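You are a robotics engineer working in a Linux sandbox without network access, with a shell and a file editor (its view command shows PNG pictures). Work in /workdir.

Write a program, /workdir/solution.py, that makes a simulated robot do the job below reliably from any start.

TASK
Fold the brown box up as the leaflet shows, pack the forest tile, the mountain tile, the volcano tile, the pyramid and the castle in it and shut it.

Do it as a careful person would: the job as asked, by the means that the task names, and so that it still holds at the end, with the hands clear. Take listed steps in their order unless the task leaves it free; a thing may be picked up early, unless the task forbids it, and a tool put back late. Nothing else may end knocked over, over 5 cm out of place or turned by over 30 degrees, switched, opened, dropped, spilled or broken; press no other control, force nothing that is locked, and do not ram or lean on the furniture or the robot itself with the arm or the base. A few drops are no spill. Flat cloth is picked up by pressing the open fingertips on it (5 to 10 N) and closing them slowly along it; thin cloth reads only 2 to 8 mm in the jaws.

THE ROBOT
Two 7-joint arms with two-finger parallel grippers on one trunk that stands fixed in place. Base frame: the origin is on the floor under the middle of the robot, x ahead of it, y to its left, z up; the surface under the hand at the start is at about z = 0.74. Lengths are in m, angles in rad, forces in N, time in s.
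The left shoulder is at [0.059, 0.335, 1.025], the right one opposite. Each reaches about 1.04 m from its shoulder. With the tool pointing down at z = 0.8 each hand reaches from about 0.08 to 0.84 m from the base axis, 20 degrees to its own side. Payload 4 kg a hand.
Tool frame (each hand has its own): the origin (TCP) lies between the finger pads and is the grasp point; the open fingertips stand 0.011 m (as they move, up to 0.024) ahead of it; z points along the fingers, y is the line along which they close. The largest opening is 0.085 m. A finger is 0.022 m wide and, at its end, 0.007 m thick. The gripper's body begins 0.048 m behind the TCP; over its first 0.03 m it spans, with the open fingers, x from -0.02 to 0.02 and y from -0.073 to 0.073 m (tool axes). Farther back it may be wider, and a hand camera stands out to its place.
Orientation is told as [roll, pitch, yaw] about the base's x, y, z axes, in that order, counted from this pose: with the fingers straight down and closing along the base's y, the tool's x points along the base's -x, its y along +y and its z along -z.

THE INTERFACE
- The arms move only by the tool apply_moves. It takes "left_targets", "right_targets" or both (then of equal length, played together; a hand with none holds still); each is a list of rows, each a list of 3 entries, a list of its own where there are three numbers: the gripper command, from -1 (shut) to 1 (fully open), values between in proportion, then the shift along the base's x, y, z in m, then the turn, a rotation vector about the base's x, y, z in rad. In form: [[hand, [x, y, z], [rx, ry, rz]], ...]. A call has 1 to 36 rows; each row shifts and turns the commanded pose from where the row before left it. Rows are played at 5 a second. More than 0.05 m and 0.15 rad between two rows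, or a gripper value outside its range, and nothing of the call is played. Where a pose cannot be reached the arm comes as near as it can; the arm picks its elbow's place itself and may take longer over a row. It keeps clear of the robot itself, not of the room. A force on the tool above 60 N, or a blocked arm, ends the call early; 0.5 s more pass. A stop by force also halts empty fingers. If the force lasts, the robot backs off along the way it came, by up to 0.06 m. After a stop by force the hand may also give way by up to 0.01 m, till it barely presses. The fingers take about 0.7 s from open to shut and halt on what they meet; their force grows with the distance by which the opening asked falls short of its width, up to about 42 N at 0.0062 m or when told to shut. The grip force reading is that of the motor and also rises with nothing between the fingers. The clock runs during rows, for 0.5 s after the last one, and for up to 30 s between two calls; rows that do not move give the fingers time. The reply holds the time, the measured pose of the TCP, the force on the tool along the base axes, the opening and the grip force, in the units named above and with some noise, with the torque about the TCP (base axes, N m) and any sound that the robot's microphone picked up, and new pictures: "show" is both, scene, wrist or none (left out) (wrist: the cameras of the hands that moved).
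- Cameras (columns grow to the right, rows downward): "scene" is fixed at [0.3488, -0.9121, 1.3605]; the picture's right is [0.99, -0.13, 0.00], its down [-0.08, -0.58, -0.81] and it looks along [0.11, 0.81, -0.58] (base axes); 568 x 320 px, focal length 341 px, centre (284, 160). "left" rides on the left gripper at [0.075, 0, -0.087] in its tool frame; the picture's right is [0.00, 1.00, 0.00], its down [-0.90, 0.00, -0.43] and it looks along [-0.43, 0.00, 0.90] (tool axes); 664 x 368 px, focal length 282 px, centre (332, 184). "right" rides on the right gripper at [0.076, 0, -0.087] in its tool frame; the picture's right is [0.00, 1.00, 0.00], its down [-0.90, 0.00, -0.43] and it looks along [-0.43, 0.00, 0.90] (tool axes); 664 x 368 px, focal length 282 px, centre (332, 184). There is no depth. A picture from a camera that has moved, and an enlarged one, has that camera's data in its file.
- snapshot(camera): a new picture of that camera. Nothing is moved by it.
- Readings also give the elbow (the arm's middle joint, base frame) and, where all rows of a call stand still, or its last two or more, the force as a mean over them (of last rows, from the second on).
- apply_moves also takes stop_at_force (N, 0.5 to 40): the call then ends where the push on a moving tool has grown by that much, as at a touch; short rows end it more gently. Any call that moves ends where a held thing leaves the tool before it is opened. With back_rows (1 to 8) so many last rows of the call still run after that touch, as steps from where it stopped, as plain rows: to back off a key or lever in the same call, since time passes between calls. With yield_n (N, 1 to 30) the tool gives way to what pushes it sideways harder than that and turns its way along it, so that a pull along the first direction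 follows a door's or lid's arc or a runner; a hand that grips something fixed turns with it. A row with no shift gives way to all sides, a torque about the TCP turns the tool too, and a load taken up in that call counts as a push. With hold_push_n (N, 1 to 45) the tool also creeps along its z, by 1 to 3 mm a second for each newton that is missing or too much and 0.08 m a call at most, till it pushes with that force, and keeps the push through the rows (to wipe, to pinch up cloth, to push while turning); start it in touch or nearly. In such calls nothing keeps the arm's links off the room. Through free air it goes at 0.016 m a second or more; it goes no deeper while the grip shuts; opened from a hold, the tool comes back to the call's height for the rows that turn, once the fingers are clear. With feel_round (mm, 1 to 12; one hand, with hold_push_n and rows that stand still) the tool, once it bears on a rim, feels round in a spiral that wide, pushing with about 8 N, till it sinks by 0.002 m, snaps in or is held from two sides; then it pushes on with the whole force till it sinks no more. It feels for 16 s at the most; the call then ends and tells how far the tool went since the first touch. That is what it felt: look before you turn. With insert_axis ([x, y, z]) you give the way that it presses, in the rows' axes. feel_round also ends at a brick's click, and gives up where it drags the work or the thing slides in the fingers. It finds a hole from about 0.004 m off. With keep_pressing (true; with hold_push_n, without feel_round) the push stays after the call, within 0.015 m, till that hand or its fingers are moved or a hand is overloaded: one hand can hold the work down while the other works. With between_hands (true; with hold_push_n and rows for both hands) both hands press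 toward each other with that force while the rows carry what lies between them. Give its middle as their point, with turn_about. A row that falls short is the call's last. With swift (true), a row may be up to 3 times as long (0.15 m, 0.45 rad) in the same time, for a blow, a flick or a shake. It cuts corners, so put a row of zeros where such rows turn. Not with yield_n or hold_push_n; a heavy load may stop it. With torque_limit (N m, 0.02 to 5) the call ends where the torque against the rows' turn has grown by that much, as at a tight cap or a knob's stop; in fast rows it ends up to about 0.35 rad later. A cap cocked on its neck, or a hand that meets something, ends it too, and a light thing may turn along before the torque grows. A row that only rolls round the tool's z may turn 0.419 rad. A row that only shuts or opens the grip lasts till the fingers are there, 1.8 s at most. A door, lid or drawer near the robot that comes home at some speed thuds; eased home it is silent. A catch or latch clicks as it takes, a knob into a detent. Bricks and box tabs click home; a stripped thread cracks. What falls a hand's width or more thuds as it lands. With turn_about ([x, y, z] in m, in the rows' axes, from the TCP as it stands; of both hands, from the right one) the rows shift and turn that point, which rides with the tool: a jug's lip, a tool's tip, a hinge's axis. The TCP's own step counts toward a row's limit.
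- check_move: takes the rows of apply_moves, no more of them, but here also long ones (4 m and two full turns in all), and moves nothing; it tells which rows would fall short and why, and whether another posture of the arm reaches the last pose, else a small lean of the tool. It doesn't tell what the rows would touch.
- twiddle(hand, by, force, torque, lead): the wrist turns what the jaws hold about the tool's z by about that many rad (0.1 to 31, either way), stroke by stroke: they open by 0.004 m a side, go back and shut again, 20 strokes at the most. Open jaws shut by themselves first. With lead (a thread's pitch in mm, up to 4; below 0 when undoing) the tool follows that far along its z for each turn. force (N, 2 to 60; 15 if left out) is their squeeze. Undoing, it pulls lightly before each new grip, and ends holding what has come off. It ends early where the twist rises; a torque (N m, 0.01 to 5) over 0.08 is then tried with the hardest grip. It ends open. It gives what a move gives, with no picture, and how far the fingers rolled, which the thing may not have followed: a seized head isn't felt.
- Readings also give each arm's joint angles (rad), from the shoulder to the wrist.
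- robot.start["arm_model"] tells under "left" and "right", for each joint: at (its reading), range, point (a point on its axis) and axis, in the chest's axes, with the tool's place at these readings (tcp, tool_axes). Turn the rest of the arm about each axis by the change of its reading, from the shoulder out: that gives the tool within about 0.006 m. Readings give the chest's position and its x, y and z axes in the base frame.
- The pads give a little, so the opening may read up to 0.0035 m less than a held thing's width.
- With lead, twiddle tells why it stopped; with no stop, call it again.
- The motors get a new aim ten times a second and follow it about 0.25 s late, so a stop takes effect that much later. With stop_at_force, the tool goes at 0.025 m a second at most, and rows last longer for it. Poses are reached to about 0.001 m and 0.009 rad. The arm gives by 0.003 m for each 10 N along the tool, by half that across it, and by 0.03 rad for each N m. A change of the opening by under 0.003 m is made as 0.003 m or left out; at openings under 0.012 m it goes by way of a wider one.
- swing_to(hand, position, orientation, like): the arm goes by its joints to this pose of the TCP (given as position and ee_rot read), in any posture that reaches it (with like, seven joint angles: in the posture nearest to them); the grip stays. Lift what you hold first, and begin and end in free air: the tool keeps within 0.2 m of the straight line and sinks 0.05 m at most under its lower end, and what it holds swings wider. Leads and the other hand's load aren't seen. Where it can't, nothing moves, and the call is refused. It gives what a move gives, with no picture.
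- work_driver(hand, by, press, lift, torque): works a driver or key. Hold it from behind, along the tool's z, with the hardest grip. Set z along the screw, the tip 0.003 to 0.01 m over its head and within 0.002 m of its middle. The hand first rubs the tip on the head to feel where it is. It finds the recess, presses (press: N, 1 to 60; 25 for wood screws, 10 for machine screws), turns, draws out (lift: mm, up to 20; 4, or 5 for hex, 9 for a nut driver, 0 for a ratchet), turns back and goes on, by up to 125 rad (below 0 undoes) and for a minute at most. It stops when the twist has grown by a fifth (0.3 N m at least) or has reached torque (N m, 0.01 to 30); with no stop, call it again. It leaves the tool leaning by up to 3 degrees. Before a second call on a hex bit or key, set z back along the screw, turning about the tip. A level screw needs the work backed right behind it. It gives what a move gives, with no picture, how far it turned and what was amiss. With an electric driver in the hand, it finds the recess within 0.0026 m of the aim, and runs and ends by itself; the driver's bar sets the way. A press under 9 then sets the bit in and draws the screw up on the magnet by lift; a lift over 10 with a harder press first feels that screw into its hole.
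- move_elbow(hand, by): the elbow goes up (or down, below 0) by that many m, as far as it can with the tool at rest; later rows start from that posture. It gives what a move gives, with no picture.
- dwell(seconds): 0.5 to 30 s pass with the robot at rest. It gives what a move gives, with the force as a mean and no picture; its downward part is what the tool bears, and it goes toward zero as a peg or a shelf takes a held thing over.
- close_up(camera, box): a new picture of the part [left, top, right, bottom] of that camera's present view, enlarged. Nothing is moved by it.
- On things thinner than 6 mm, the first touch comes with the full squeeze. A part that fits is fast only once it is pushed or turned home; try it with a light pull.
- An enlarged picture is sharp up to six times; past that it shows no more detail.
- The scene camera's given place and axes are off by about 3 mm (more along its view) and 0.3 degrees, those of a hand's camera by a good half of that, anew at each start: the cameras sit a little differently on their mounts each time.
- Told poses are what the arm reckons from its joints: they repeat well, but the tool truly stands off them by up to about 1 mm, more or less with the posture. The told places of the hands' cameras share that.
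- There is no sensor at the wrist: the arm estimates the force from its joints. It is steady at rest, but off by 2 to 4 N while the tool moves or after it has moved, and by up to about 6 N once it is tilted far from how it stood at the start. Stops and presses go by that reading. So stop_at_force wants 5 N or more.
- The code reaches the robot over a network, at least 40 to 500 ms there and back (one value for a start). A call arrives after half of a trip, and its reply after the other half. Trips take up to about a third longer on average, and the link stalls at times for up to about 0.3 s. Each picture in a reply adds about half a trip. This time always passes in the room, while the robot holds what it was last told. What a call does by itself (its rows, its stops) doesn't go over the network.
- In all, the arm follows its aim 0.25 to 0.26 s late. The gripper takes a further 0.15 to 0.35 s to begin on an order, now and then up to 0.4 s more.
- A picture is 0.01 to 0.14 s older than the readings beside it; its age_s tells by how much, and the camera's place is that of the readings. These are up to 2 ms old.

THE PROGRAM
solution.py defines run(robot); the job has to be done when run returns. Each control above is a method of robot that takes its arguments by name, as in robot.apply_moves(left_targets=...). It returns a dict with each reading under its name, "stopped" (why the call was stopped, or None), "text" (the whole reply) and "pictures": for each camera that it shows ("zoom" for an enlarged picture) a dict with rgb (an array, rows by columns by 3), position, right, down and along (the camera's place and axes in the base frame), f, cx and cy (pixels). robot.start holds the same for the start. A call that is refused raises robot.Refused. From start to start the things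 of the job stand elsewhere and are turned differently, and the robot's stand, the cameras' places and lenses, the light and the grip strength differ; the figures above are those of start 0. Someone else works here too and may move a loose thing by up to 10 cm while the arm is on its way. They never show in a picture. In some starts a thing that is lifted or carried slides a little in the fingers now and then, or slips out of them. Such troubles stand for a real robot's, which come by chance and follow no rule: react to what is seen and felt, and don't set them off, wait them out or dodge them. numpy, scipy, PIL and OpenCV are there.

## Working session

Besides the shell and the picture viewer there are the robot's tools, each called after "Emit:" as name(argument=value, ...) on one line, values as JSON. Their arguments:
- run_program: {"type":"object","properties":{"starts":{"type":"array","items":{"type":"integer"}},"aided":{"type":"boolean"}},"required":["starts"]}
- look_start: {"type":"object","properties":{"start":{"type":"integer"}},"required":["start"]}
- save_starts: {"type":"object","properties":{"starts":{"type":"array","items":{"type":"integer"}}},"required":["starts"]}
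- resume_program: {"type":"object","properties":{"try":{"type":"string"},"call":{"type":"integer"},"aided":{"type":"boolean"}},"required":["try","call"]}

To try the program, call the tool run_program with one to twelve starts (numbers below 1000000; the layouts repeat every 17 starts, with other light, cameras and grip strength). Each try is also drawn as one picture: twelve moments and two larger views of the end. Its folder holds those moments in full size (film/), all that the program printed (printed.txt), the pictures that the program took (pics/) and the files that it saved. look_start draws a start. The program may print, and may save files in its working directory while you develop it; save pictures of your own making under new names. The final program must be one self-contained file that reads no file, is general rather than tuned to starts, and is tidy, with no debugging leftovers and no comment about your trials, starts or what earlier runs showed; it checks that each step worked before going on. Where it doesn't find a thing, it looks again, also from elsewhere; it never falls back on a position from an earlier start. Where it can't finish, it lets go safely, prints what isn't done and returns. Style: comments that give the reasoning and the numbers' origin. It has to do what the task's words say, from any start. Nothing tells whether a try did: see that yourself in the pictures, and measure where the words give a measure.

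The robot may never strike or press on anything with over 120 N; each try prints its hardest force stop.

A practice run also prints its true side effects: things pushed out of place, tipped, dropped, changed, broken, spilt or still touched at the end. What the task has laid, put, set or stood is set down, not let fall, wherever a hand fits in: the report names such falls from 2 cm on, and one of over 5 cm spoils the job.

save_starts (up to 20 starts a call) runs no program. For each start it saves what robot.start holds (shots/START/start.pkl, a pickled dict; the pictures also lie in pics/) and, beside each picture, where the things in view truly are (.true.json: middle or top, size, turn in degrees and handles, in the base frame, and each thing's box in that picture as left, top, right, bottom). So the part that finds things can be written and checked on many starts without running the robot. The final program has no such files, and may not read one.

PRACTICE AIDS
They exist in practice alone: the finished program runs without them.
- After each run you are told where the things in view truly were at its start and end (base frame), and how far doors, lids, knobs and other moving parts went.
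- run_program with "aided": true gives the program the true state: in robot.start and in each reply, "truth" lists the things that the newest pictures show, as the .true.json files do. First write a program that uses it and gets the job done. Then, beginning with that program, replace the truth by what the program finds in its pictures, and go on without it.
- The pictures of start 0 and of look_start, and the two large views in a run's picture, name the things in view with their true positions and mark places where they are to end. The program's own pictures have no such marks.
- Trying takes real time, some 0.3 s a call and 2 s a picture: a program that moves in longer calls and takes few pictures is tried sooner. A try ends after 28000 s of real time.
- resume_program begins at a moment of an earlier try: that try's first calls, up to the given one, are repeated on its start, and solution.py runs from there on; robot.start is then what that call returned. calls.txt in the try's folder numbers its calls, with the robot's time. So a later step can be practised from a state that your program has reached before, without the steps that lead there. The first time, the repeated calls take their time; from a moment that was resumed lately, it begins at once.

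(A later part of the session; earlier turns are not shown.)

```bash
cd /workdir && wc -l src/*.py && cat src/a_rig.py
```

```text
  296 src/a_rig.py
  294 src/b_see.py
  234 src/c_room.py
  251 src/d_fold.py
  105 src/dbg.py
  183 src/e_tiles.py
  235 src/f_lid.py
   12 src/x_survey.py
 1610 total
"""Fold the tile box from its flat blank, pack the five tiles and shut the lid.

Lengths are in mm, angles in degrees and forces in N; only Rig and View deal in the robot's units.
The box frame has its origin on the table under the middle of the box's floor: u runs across the
box (+u is the side far from the robot), v toward the front wall, z up.

Creased card springs back to 0.5 to 0.6 of the angle it was bent to. So panels that have to stand
by themselves (sides, ears, flap) are bent far past square, while the lid's wings are bent only to
square: their spring against the side walls is all that keeps the lid shut.
"""
import itertools
import re

import cv2
import numpy as np
from scipy.spatial.transform import Rotation
from scipy.stats import siegelslopes

DEG = np.pi / 180
TABLE = 740.0
UP = np.array([0.0, 0.0, 1.0])
HANDS = ("left", "right")
FINGERS_DOWN = np.diag([-1.0, 1.0, -1.0])
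SHOULDER = {"left": np.array([59.0, 335, 1025]), "right": np.array([59.0, -335, 1025])}
WRIST = 310.0               # from the TCP back to the wrist's centre (arm_model)
WRIST_RANGE = (255, 720)    # from the shoulder, with the elbow folded and almost straight


class Trouble(Exception):
    """A step that could not be done; the text says which."""


def sin(a):
    return np.sin(a * DEG)


def cos(a):
    return np.cos(a * DEG)


def turn(vector):
    """Rotation matrix of a rotation vector in degrees."""
    return Rotation.from_rotvec(np.asarray(vector, float) * DEG).as_matrix()


def about_z(a):
    return np.array([[cos(a), -sin(a), 0], [sin(a), cos(a), 0], [0, 0, 1]])


def wrap(a, period=360):
    return (a + period / 2) % period - period / 2


def finger_length(opening):
    """How far the fingertips stand ahead of the TCP: 24 mm shut, 11 mm open, on an arc between."""
    return np.interp(opening, [0, 20, 40, 60, 85], [24, 23.7, 22, 18.7, 11])


class Pose:
    """A hand's TCP, its yaw, the way its wrist leans (x, y) and its opening.

    Yaw is kept wound rather than wrapped, so that the last joint never has to pass its stop: the
    left hand works between 0 and 330, the right one between 0 and -330.
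    """

    def __init__(self, p, yaw, lean=(0, 0), opening=0):
        self.p = np.array(p, float)
        self.yaw = yaw
        self.lean = np.array(lean, float)
        self.opening = opening
        self.R = turn([-self.lean[1], self.lean[0], 0]) @ about_z(yaw) @ FINGERS_DOWN

    @property
    def tip(self):
        return self.p + self.R[:, 2] * finger_length(self.opening)

    @property
    def wrist(self):
        return self.p - self.R[:, 2] * WRIST

    def toward(self, other, t):
        return Pose(self.p + (other.p - self.p) * t, self.yaw + (other.yaw - self.yaw) * t,
                    self.lean + (other.lean - self.lean) * t, other.opening)

    def same(self, other):
        return (np.linalg.norm(self.p - other.p) < 3 and np.linalg.norm(self.R - other.R) < 0.02
                and self.opening == other.opening)

    def moved(self, shift):
        return Pose(self.p + shift, self.yaw, self.lean, self.opening)

    def opened(self, opening):
        return Pose(self.p, self.yaw, self.lean, opening)

    def at_height(self, z):
        """The same pose with the fingertips z above the table."""
        return self.moved(UP * (TABLE + z - self.tip[2]))


def reach_margin(hand, wrist):
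    """How far a wrist place (or an array of them) lies inside the arm's range."""
    d = np.linalg.norm(wrist - SHOULDER[hand], axis=-1)
    return np.minimum(d - WRIST_RANGE[0], WRIST_RANGE[1] - d)


class Frame:
    """A place and a heading on the table."""

    def __init__(self, x, y, yaw):
        self.x, self.y, self.yaw = x, y, yaw

    @property
    def R(self):
        return about_z(self.yaw)

    def world(self, p):
        return np.asarray(p, float) @ self.R.T + [self.x, self.y, TABLE]

    def local(self, p):
        return (np.asarray(p, float) - [self.x, self.y, TABLE]) @ self.R

    def pose(self, p, yaw, lean=(0, 0), opening=0, spot=(0, 0)):
        """The pose that puts a spot of the fingertips at p.

        The spot is told from the middle between the tips, along u and v as they lie on the hand
        before it leans. A finger's end is 22 mm wide and 7 mm thick.
        """
        q = Pose([0, 0, 0], yaw + self.yaw, self.R[:2, :2] @ lean, opening)
        in_tool = (about_z(yaw) @ FINGERS_DOWN).T @ [*spot, 0] + UP * finger_length(opening)
        return q.moved(self.world(p) - q.R @ in_tool)


class Rig:
    """The two arms. Rows are relative, so the commanded pose of each hand is tracked in `aim`."""

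    def __init__(self, robot):
        self.robot = robot
        self.reply = robot.start
        self.model = robot.start["arm_model"]
        self.clicks = 0
        self.aim = {}
        for hand, sense in zip(HANDS, (1, -1)):
            q = self.pose(hand, sense * (180 - self.reply[hand + "_joint angles"][6] / DEG))
            self.aim[hand] = q.opened(min(q.opening, 85))

    def pose(self, hand, near=None):
        """The measured pose, with its yaw wound like the commanded one."""
        near = self.aim[hand].yaw if near is None else near
        R = Rotation.from_euler("xyz", self.reply[hand + "_ee_rot"]).as_matrix()
        flat = max(np.hypot(R[0, 2], R[1, 2]), 1e-9)
        lean = R[:2, 2] / flat * np.arctan2(flat, R[2, 2]) / DEG
        upright = turn([lean[1], -lean[0], 0]) @ R
        yaw = near + wrap(np.arctan2(upright[1, 0], upright[0, 0]) / DEG - near)
        return Pose(np.array(self.reply[hand + "_position"]) * 1000, yaw, lean, self.width(hand))

    def width(self, hand):
        return self.reply[hand + "_gripper_width"] * 1000

    def force(self, hand):
        return np.array(self.reply[hand + "_ft_force"])

    def adopt(self, hand):
        """Take the measured pose as the commanded one, as the robot does when it ends a call."""
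        self.aim[hand] = self.pose(hand).opened(self.aim[hand].opening)

    def dwell(self, seconds):
        self.reply = self.robot.dwell(seconds=seconds)

    def _rows(self, hand, way, step):
        poses, last = [], self.aim[hand]
        for q in [way] if isinstance(way, Pose) else way:
            angle = np.hypot(q.yaw - last.yaw, np.linalg.norm(q.lean - last.lean))
            # 7.5 degrees a row stays under the limit of 0.15 rad when turn and lean add up.
            n = max(1, int(np.ceil(max(np.linalg.norm(q.p - last.p) / step, angle / 7.5) - 1e-6)))
            poses += [last.toward(q, (k + 1) / n) for k in range(n)]
            last = q
        return poses

    def move(self, ways, step=40, rest=1, carrying=False, **limits):
        """Lead each hand of `ways` through its pose or list of poses, `step` mm a row at most.

        Returns why the robot ended the move early, or None.
        """
        plan = {hand: self._rows(hand, way, step) for hand, way in ways.items()}
        count = max(len(poses) for poses in plan.values()) + rest
        for poses in plan.values():
            poses += poses[-1:] * (count - len(poses))
        for first in range(0, count, 36):
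            targets = {}
            for hand, poses in plan.items():
                chain = [self.aim[hand]] + poses[first:first + 36]
                targets[hand + "_targets"] = [
                    [float(np.clip(b.opening / 42.5 - 1, -1, 1)), ((b.p - a.p) / 1000).tolist(),
                     Rotation.from_matrix(b.R @ a.R.T).as_rotvec().tolist()]
                    for a, b in zip(chain, chain[1:])]
                self.aim[hand] = chain[-1]
            self.reply = self.robot.apply_moves(**targets, **limits, show="none")
            self.clicks += self.reply["text"].count("click")
            stopped = self.reply["stopped"] or ""
            if stopped or (limits and "out of reach" in self.reply["text"]):
                row = re.search(r"row (\d+)", stopped)
                at = min(first + (int(row.group(1)) if row else 36), count) - 1
                for hand, poses in plan.items():
                    self.aim[hand] = poses[at]
                    self.adopt(hand)
                for hand in set(HANDS) - set(plan):
                    self._press_on(hand)
                if carrying or "left the tool" not in stopped:
                    return stopped or "out of reach"
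                # Card that slides off the fingers, as it is meant to, reads as a lost load.
                return self.move({hand: poses[at:] for hand, poses in plan.items()}, step, 0, **limits)
        return None

    def _press_on(self, hand):
        """A stop takes the push out of both arms: give it back to one that was holding the card."""
        wanted = self.aim[hand]
        bent = np.linalg.norm(self.pose(hand).p - wanted.p)
        if bent > 5 and np.linalg.norm(self.force(hand)) < 0.4 * bent:
            self.adopt(hand)
            self.move({hand: wanted}, step=6)

    def travel(self, ways, step=40, rest=0):
        """A move that ends in free air, where the hand has to arrive as told."""
        goals = {hand: way if isinstance(way, Pose) else way[-1] for hand, way in ways.items()}
        for _ in range(3):
            stopped = self.move(ways, step, rest)
            if stopped:
                raise Trouble("a hand ran into something: " + stopped)
            misses = {hand: np.linalg.norm(self.pose(hand).p - q.p) for hand, q in goals.items()}
            ways = {hand: goals[hand] for hand in goals if misses[hand] > 2.5}
            if not ways:
                return
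            if max(np.linalg.norm(self.force(hand)) for hand in ways) > 14:
                raise Trouble("a hand is caught on something")
            for hand in ways:
                self.adopt(hand)
        if max(misses.values()) > 15:
            raise Trouble("a hand did not get where it was sent")

    def over(self, hand, goal, height):
        """The way to `goal` that crosses with the fingertips at least `height` above the table."""
        def lifted(q):
            return q.at_height(max(height, q.tip[2] - TABLE))
        return [lifted(self.aim[hand]), lifted(goal), goal]

    def give(self, hand):
        """Compliance of the fingertips in mm per N.

        Measured by pressing on the table: 1200 N m/rad in the four big joints, 700 in the wrist,
        and the stated give of 0.15 mm/N across the tool and nearly twice that along it.
        """
        model, angles = self.model[hand], self.reply[hand + "_joint angles"]
        points = np.array(model["point"] + [model["tcp"]])
        axes = np.array(model["axis"])
        for i in range(7):
            R = turn(axes[i] * (angles[i] - model["at"][i]) / DEG)
            points[i + 1:] = (points[i + 1:] - points[i]) @ R.T + points[i]
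            axes[i + 1:] = axes[i + 1:] @ R.T
        along = self.aim[hand].R[:, 2]
        J = np.cross(axes, points[7] + along * 0.02 - points[:7]).T
        joints = 1000 * (J / ([1200] * 4 + [700] * 3)) @ J.T
        return joints + 0.15 * np.eye(3) + 0.13 * np.outer(along, along)

    @staticmethod
    def loaded(q, force, give):
        """The aim that leaves the tool at q while `force` acts on it; 2 mm is the joints' slack."""
        return q.moved(-give @ force - 2 * UP)

    def press(self, spots, force):
        """Come down from just above and bear on each hand's spot with `force`, straight down."""
        self.travel({hand: q.moved(10 * UP) for hand, q in spots.items()}, rest=1)
        free = {hand: self.force(hand) for hand in spots}
        give = {hand: self.give(hand) for hand in spots}
        # An arm that is bent by more than 33 mm counts as blocked, and is let off.
        most = {hand: 31 / np.linalg.norm(give[hand] @ UP) for hand in spots}
        load = {hand: min(force, 30, most[hand]) for hand in spots}
        ways = {hand: [q] for hand, q in spots.items()}
        for _ in range(4):
            self.move({hand: way + [self.loaded(spots[hand], UP * load[hand], give[hand])]
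                       for hand, way in ways.items()}, step=6)
            felt = {hand: (self.force(hand) - free[hand])[2] for hand in spots}
            more = {hand: min(force - felt[hand], most[hand] - load[hand]) for hand in spots}
            if max(map(abs, more.values())) < 3:
                break
            for hand in spots:
                ways[hand], load[hand] = [], load[hand] + more[hand]
        if min(felt.values()) < force / 2:
            raise Trouble("the card could not be held down")

    def bend(self, hand, q, limit=24):
        """Make up for the arm's give until the tool really stands at q, or pushes with `limit`."""
        for _ in range(2):
            miss = q.p - self.pose(hand).p
            if np.linalg.norm(miss) < 0.8 or np.linalg.norm(self.force(hand)) > limit:
                return
            self.move({hand: self.aim[hand].moved(miss)}, step=4)
```

```bash
cd /workdir && cat src/f_lid.py && cat mk.py && cat L && cat m.sh
```

```text
# ---------------------------------------------------------------------------------------------
# The lid

def heading(a):
    """The way out along a panel of the lid's chain that has turned up by a from flat."""
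    return np.array([0, -cos(a), sin(a)])


def lid_point(back, lid, r, inward=-CARD / 2):
    """The point r along the lid from its hinge, at these angles of the back wall and the lid."""
    return (np.array([0, -81.5, CARD / 2]) + 48.5 * heading(back) + r * heading(back + lid)
            + inward * heading(back + lid + 90))


def wing_flap(box, k):
    return Flap(box, "right", (k * 92, -196), (k, 0), 40, -270, 60)


def lid_flap(box):
    return Flap(box, "right", (0, -283), (0, -1), 41, -180, 46)


def lid_spot(box):
    return box.pose([0, -163, CARD], 180, (0, 38), 0, (0, 4))


def middle_spot(box):
    """The left hand on the floor, between the front wall and where the lid will swing."""
    return box.pose([0, 12, CARD], 90, (0, 26), 0, (0, 10))


def over_lid(box):
    return {"right": box.pose([0, -270, 150], -270)}


def before_flap(box):
    """From behind, the raised flap would be seen against the lid, brown on brown."""
    return {"right": box.pose([0, -235, 140], -90, opening=85)}


def beside(box):
    """The right camera sees past the raised lid into the box, and leaves the left hand room."""
    return {"right": box.pose([-150, -140, 225], -90, (0, -33))}


def flap_grip(box, back, opening=0):
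    """The right hand astride the flap; as the wall rises it pulls a little, to keep the lid straight."""
    lid = min(back / 2, 8)
    a = back + lid + min(box.angles["flap"], 100) - 3
    return box.pose(lid_point(back, lid, 153 + lid / 2, 0) + 14 * heading(a), -180, (0, a - 90), opening)


def behind_lid(box, back, r, lid=8):
    """The shut right hand on the outside of the lid, laid back so that only its tip touches."""
    return box.pose(lid_point(back, lid, r), -180, (0, -50), 0, (0, 7))


def fork(box, back, lid, wing):
    """The open right hand astride the far corner: one finger on the lid, the other on the wing.

    The hand is set askew so that the second fingertip stands well out on the wing. It stands up
    as the lid comes over, but less than the lid, to stay clear of the table.
    """
    opening, askew = 80, 21
    lean = (11, np.interp(back + lid, [55, 90, 135, 180], [-55, -35, 0, 20]))
    across = opening * Pose([0, 0, 0], askew - 90, lean).R[:, 1]
    depth = across @ heading(back + lid + 90) - CARD / 2
    u = 92 + (CARD / 2 + depth * cos(wing)) / sin(wing) - across[0]
    return box.pose(lid_point(back, lid, 92) + [u, 0, 0], askew - 270, lean, opening,
                    about_z(askew)[:2, :2] @ [-opening / 2, 11])


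def prod(box, back, lid, wing):
    """The shut left hand on the near wing, 27 mm from its hinge."""
    u = 92 + CARD / 2 / sin(wing) + 27 * cos(wing)
    return box.pose(lid_point(back, lid, 108, 27 * sin(wing)) - [u, 0, 0], 0, (-18, 22), 0, (11, 7))


def on_lid(box, lid, r):
    return box.pose(lid_point(90, lid, r) + [10, 0, 0], -270, (0, -20), 0, (0, 11))


def on_flap(box, lid, flap):
    """The shut left hand, laid forward, on the outside of the flap, 22 mm from its hinge."""
    p = lid_point(90, lid, 153, 0) + 22 * heading(90 + lid + flap) - CARD / 2 * heading(180 + lid + flap)
    return box.pose(p - [20, 0, 0], 180, (0, 50), 0, (0, -7))


def packing_poses(box):
    """The poses of the second half of the job that are nearest to and farthest from the shoulders."""
    return [("left", lid_spot(box)), ("left", wall_grip(box)), ("left", on_flap(box, 74, 70)),
            ("left", prod(box, 58, 27, 100)), ("left", tile_grip(slot_frame(box, SLOTS[0]), CARD)),
            ("right", wing_flap(box, -1).pad(50, 0)), ("right", wing_flap(box, 1).pad(50, 0)),
            ("right", lid_flap(box).behind(172)), ("right", behind_lid(box, 2, 190, 4)),
            ("right", fork(box, 25, 15, 45)), ("right", fork(box, 90, 63, 100))]


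def slide_box(job):
    """With its front rolled up the box is shorter: bring it to where the left hand gets at its back."""
    area = [(-150, -280), (-100, -345), (100, -345), (165, -280), (165, 125), (-150, 125)]
    drag(job, area, packing_poses, middle_spot)


def crease_lid(job):
    """Crease the wings and the flap while the lid lies flat and can be held down."""
    job.hold("left", lid_spot, 32, over_lid)
    for k, side in SIDE.items():
        crease(job, f"{side} wing", lambda box: wing_flap(box, k), over_lid, (45, 55), 98, 2, push=14)
    crease(job, "flap", lid_flap, before_flap, (84, 92), 168, 0, stiffness=7)
    job.stand(over_lid(job.box))
    job.lift("left")


def lift_by_flap(job):
    """Break the back wall's crease, with the flap as a handle.

    The lid's own crease has to stay whole until then: once broken, it would take all the bend.
    """
    rig, box = job.rig, job.box
    rig.travel({"right": rig.over("right", flap_grip(box, 0, 40).at_height(60), 100)})
    if not rig.move({"right": flap_grip(box, 0, 40)}, step=20, rest=0, stop_at_force=10):
        rig.move({"right": flap_grip(box, 0)}, rest=3)
        if 0.8 < rig.width("right") < 6:
            rig.move({"right": [flap_grip(box, back) for back in range(2, 45, 3)]}, step=12)
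            rig.dwell(3)
            rig.move({"right": [flap_grip(box, back) for back in (32, 22, 13)]}, step=12, rest=0)
        rig.move({"right": rig.aim["right"].opened(40)}, rest=3)
    q = rig.aim["right"]
    rig.travel({"right": q.moved(-60 * q.R[:, 2])})


def push_back_wall(job):
    """With a fingertip under the lid's end, bring the wall up to square and hold it there."""
    rig, box = job.rig, job.box
    start = max(box.angles["back wall"] + box.angles["lid"] - 16, 2)
    rig.travel({"right": rig.over("right", behind_lid(box, start, 190, 4), 225)})
    stroke = [behind_lid(box, back, 130, 4) for back in np.linspace(start, 75, 8)] + [behind_lid(box, 90, 125, 12)]
    if not rig.move({"right": stroke}, step=12, stop_at_force=15):
        rig.dwell(10)
    away = rig.aim["right"].moved(box.R @ [0, -190, 0])
    rig.travel({"right": away}, step=25)


def raise_lid(job):
    """The back wall springs back to half, which is just what lets the tiles pass the lid."""
    choices = [{"back wall": back, "lid": lid} for back in range(0, 61, 10) for lid in (0, 15, 30)]
    job.hold("left", middle_spot, 28, over_lid)
    for _ in range(6):
        if job.box.angles["back wall"] + job.box.angles["lid"] < 9:
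            lift_by_flap(job)
        else:
            push_back_wall(job)
        job.look(beside(job.box), {"back wall": 10, "lid": 6}, choices)
        if job.box.angles["back wall"] > 32:
            job.lift("left")
            return
    raise Trouble("the back wall does not stay up")


def enter_wings(job):
    """Squeeze both wings past square and bring the lid over until they are between the side walls.

    The two hands push against each other, which also keeps the light box from sliding away.
    """
    rig, box = job.rig, job.box

    def both(states):
        return {"right": [fork(box, *s) for s in states], "left": [prod(box, *s) for s in states]}

    start = fork(box, 25, 15, 45)
    rig.travel({"right": rig.over("right", start.moved(box.R @ [0, -20, 60]), 225) + [start],
                "left": rig.over("left", box.pose([-170, 0, 170], 0, (-18, 22)), 170)})
    rig.move({"right": [fork(box, 45, 22, 45), fork(box, 58, 27, 45)]}, step=12)
    near = prod(box, 58, 27, 45)
    rig.travel({"left": [near.moved(box.R @ [-15, 0, 30]), near]}, step=20)
    rig.move(both([(58, 27, wing) for wing in (60, 75, 90, 100)]), step=20)
    rig.move(both([(back, lid, 100) for back, lid in (
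        (64, 30), (70, 33), (76, 36), (82, 40), (86, 43), (89, 47), (90, 50), (90, 54), (90, 58),
        (90, 63))]), step=30)
    rig.move(both([(90, 63, 50)]), step=8)
    rig.travel({"left": box.pose([-170, 90, 170], 0, (-18, 22))})
    job.lift("right", 190)
    rig.travel({"left": from_front(box)["left"].at_height(190)})


def press_lid(job):
    """Push the lid down at its front as far as it goes. Returns its angle, as felt."""
    rig, box = job.rig, job.box
    start = box.angles["lid"] - 10
    rig.travel({"right": rig.over("right", on_lid(box, start, 125), 160)})
    rig.move({"right": [on_lid(box, a, 125) for a in np.linspace(start, 96, 8)]}, step=5, stop_at_force=12)
    rig.dwell(3)
    angles = np.arange(40, 100)
    felt = np.interp(-rig.pose("right").p[2], [-on_lid(box, a, 125).p[2] for a in angles], angles)
    job.lift("right", 150)
    return felt


def tuck_flap(job):
    """The flap has landed on the front wall: bear on the lid and push the flap in until it drops."""
    rig, box, landed = job.rig, job.box, 73.6
    ready = on_flap(box, 70, 60).moved(box.R @ [0, 30, 60])
    rig.travel({"right": rig.over("right", on_lid(box, 55, 55), 150),
                "left": rig.over("left", ready, 150) + [on_flap(box, 72, 70)]}, rest=1)
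    give = rig.give("right")
    rig.move({"right": [on_lid(box, 64, 55), rig.loaded(on_lid(box, landed, 55), 9 * UP, give)]}, step=4)
    rig.move({"left": on_flap(box, landed, 112)}, step=4)
    rig.move({"left": on_flap(box, 77, 112), "right": rig.loaded(on_lid(box, 78, 55), 8 * UP, give)}, step=4)
    rig.travel({"left": [on_flap(box, 77, 112).moved(box.R @ [0, 50, 30]), ready.at_height(150)]}, step=20)
    job.lift("right", 150)


def shut_lid(job):
    wings = [f"{side} wing" for side in SIDE.values()]

    def look():
        choices = [{"back wall": back, "lid": lid, wings[0]: far, wings[1]: near}
                   for back, lid in ((50, 25), (88, 55), (88, 65), (88, 75), (88, 90))
                   for far in (60, 90) for near in (60, 90)]
        job.look(beside(job.box), {"back wall": 4, "lid": 8, "flap": 6, **dict.fromkeys(wings, 6)}, choices)

    job.look(beside(job.box), {"back wall": 4, "lid": 4})
    enter_wings(job)
    look()
    if min(job.box.angles[wing] for wing in wings) < 78:
        raise Trouble("a wing of the lid did not go in")
    for _ in range(4):
        felt = press_lid(job)
        look()
        if felt > 87 and job.box.angles["lid"] > 85:
            return
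        if felt <= 87:
            tuck_flap(job)
            look()
    raise Trouble("the lid does not stay shut")
#!/usr/bin/env python3
"""mk.py first last [run]: dev solution with steps first..last; with run, from that run's saved state"""
import sys,glob,pickle,os,py_compile,zlib
STEPS="find_blank make_room fold_sides fold_ears fold_front slide_box crease_lid raise_lid pack_tiles shut_lid".split()
a,b=STEPS.index(sys.argv[1]),STEPS.index(sys.argv[2])
parts=[p for p in sorted(glob.glob('/workdir/src/[a-f]_*.py'))]
src='\n\n'.join(open(p).read() for p in parts); st='None'
if len(sys.argv)>3:
    r=glob.glob('/workdir/runs/%s*'%sys.argv[3])[0]; S=pickle.load(open(r+'/states.pkl','rb')); s=S.get(STEPS[a]) or S['end']
    st='__import__("zlib").decompress(%r)'%zlib.compress(pickle.dumps(s)); print('resume',os.path.basename(r),s['n'])
src+='\nDEV_STEPS=%r\nDEV_STATE=%s\n'%(STEPS[a:b+1],st)+open('/workdir/src/dbg.py').read()
if os.environ.get('X'): src+='\n'+open('/workdir/dev/'+os.environ['X']).read()
open('/workdir/solution.py','w').write(src); py_compile.compile('/workdir/solution.py',doraise=True); print('ok')
#!/bin/bash
# L run [from-pattern]: the run's log without the settled hinges
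f=$(ls -d /workdir/runs/$1* | tail -1)/log.txt
sed -n "/${2:-==}/,\$p" $f | sed -E 's/ (fw|wt|iw|fs|ns|ffe|fbe|nfe|nbe) -?[0-9]+\/[-0-9?]+//g' | grep -v "changed by as much" | grep -v '^    *~\|^    [a-z]' | cut -c1-200
#!/bin/bash
# join source parts into solution.py
out=/workdir/solution.py; : > $out; first=1
for f in "$@"; do [ $first = 1 ] || printf '\n\n' >> $out; cat /workdir/src/$f.py >> $out; first=0; done
python3 -m py_compile $out && echo ok
```

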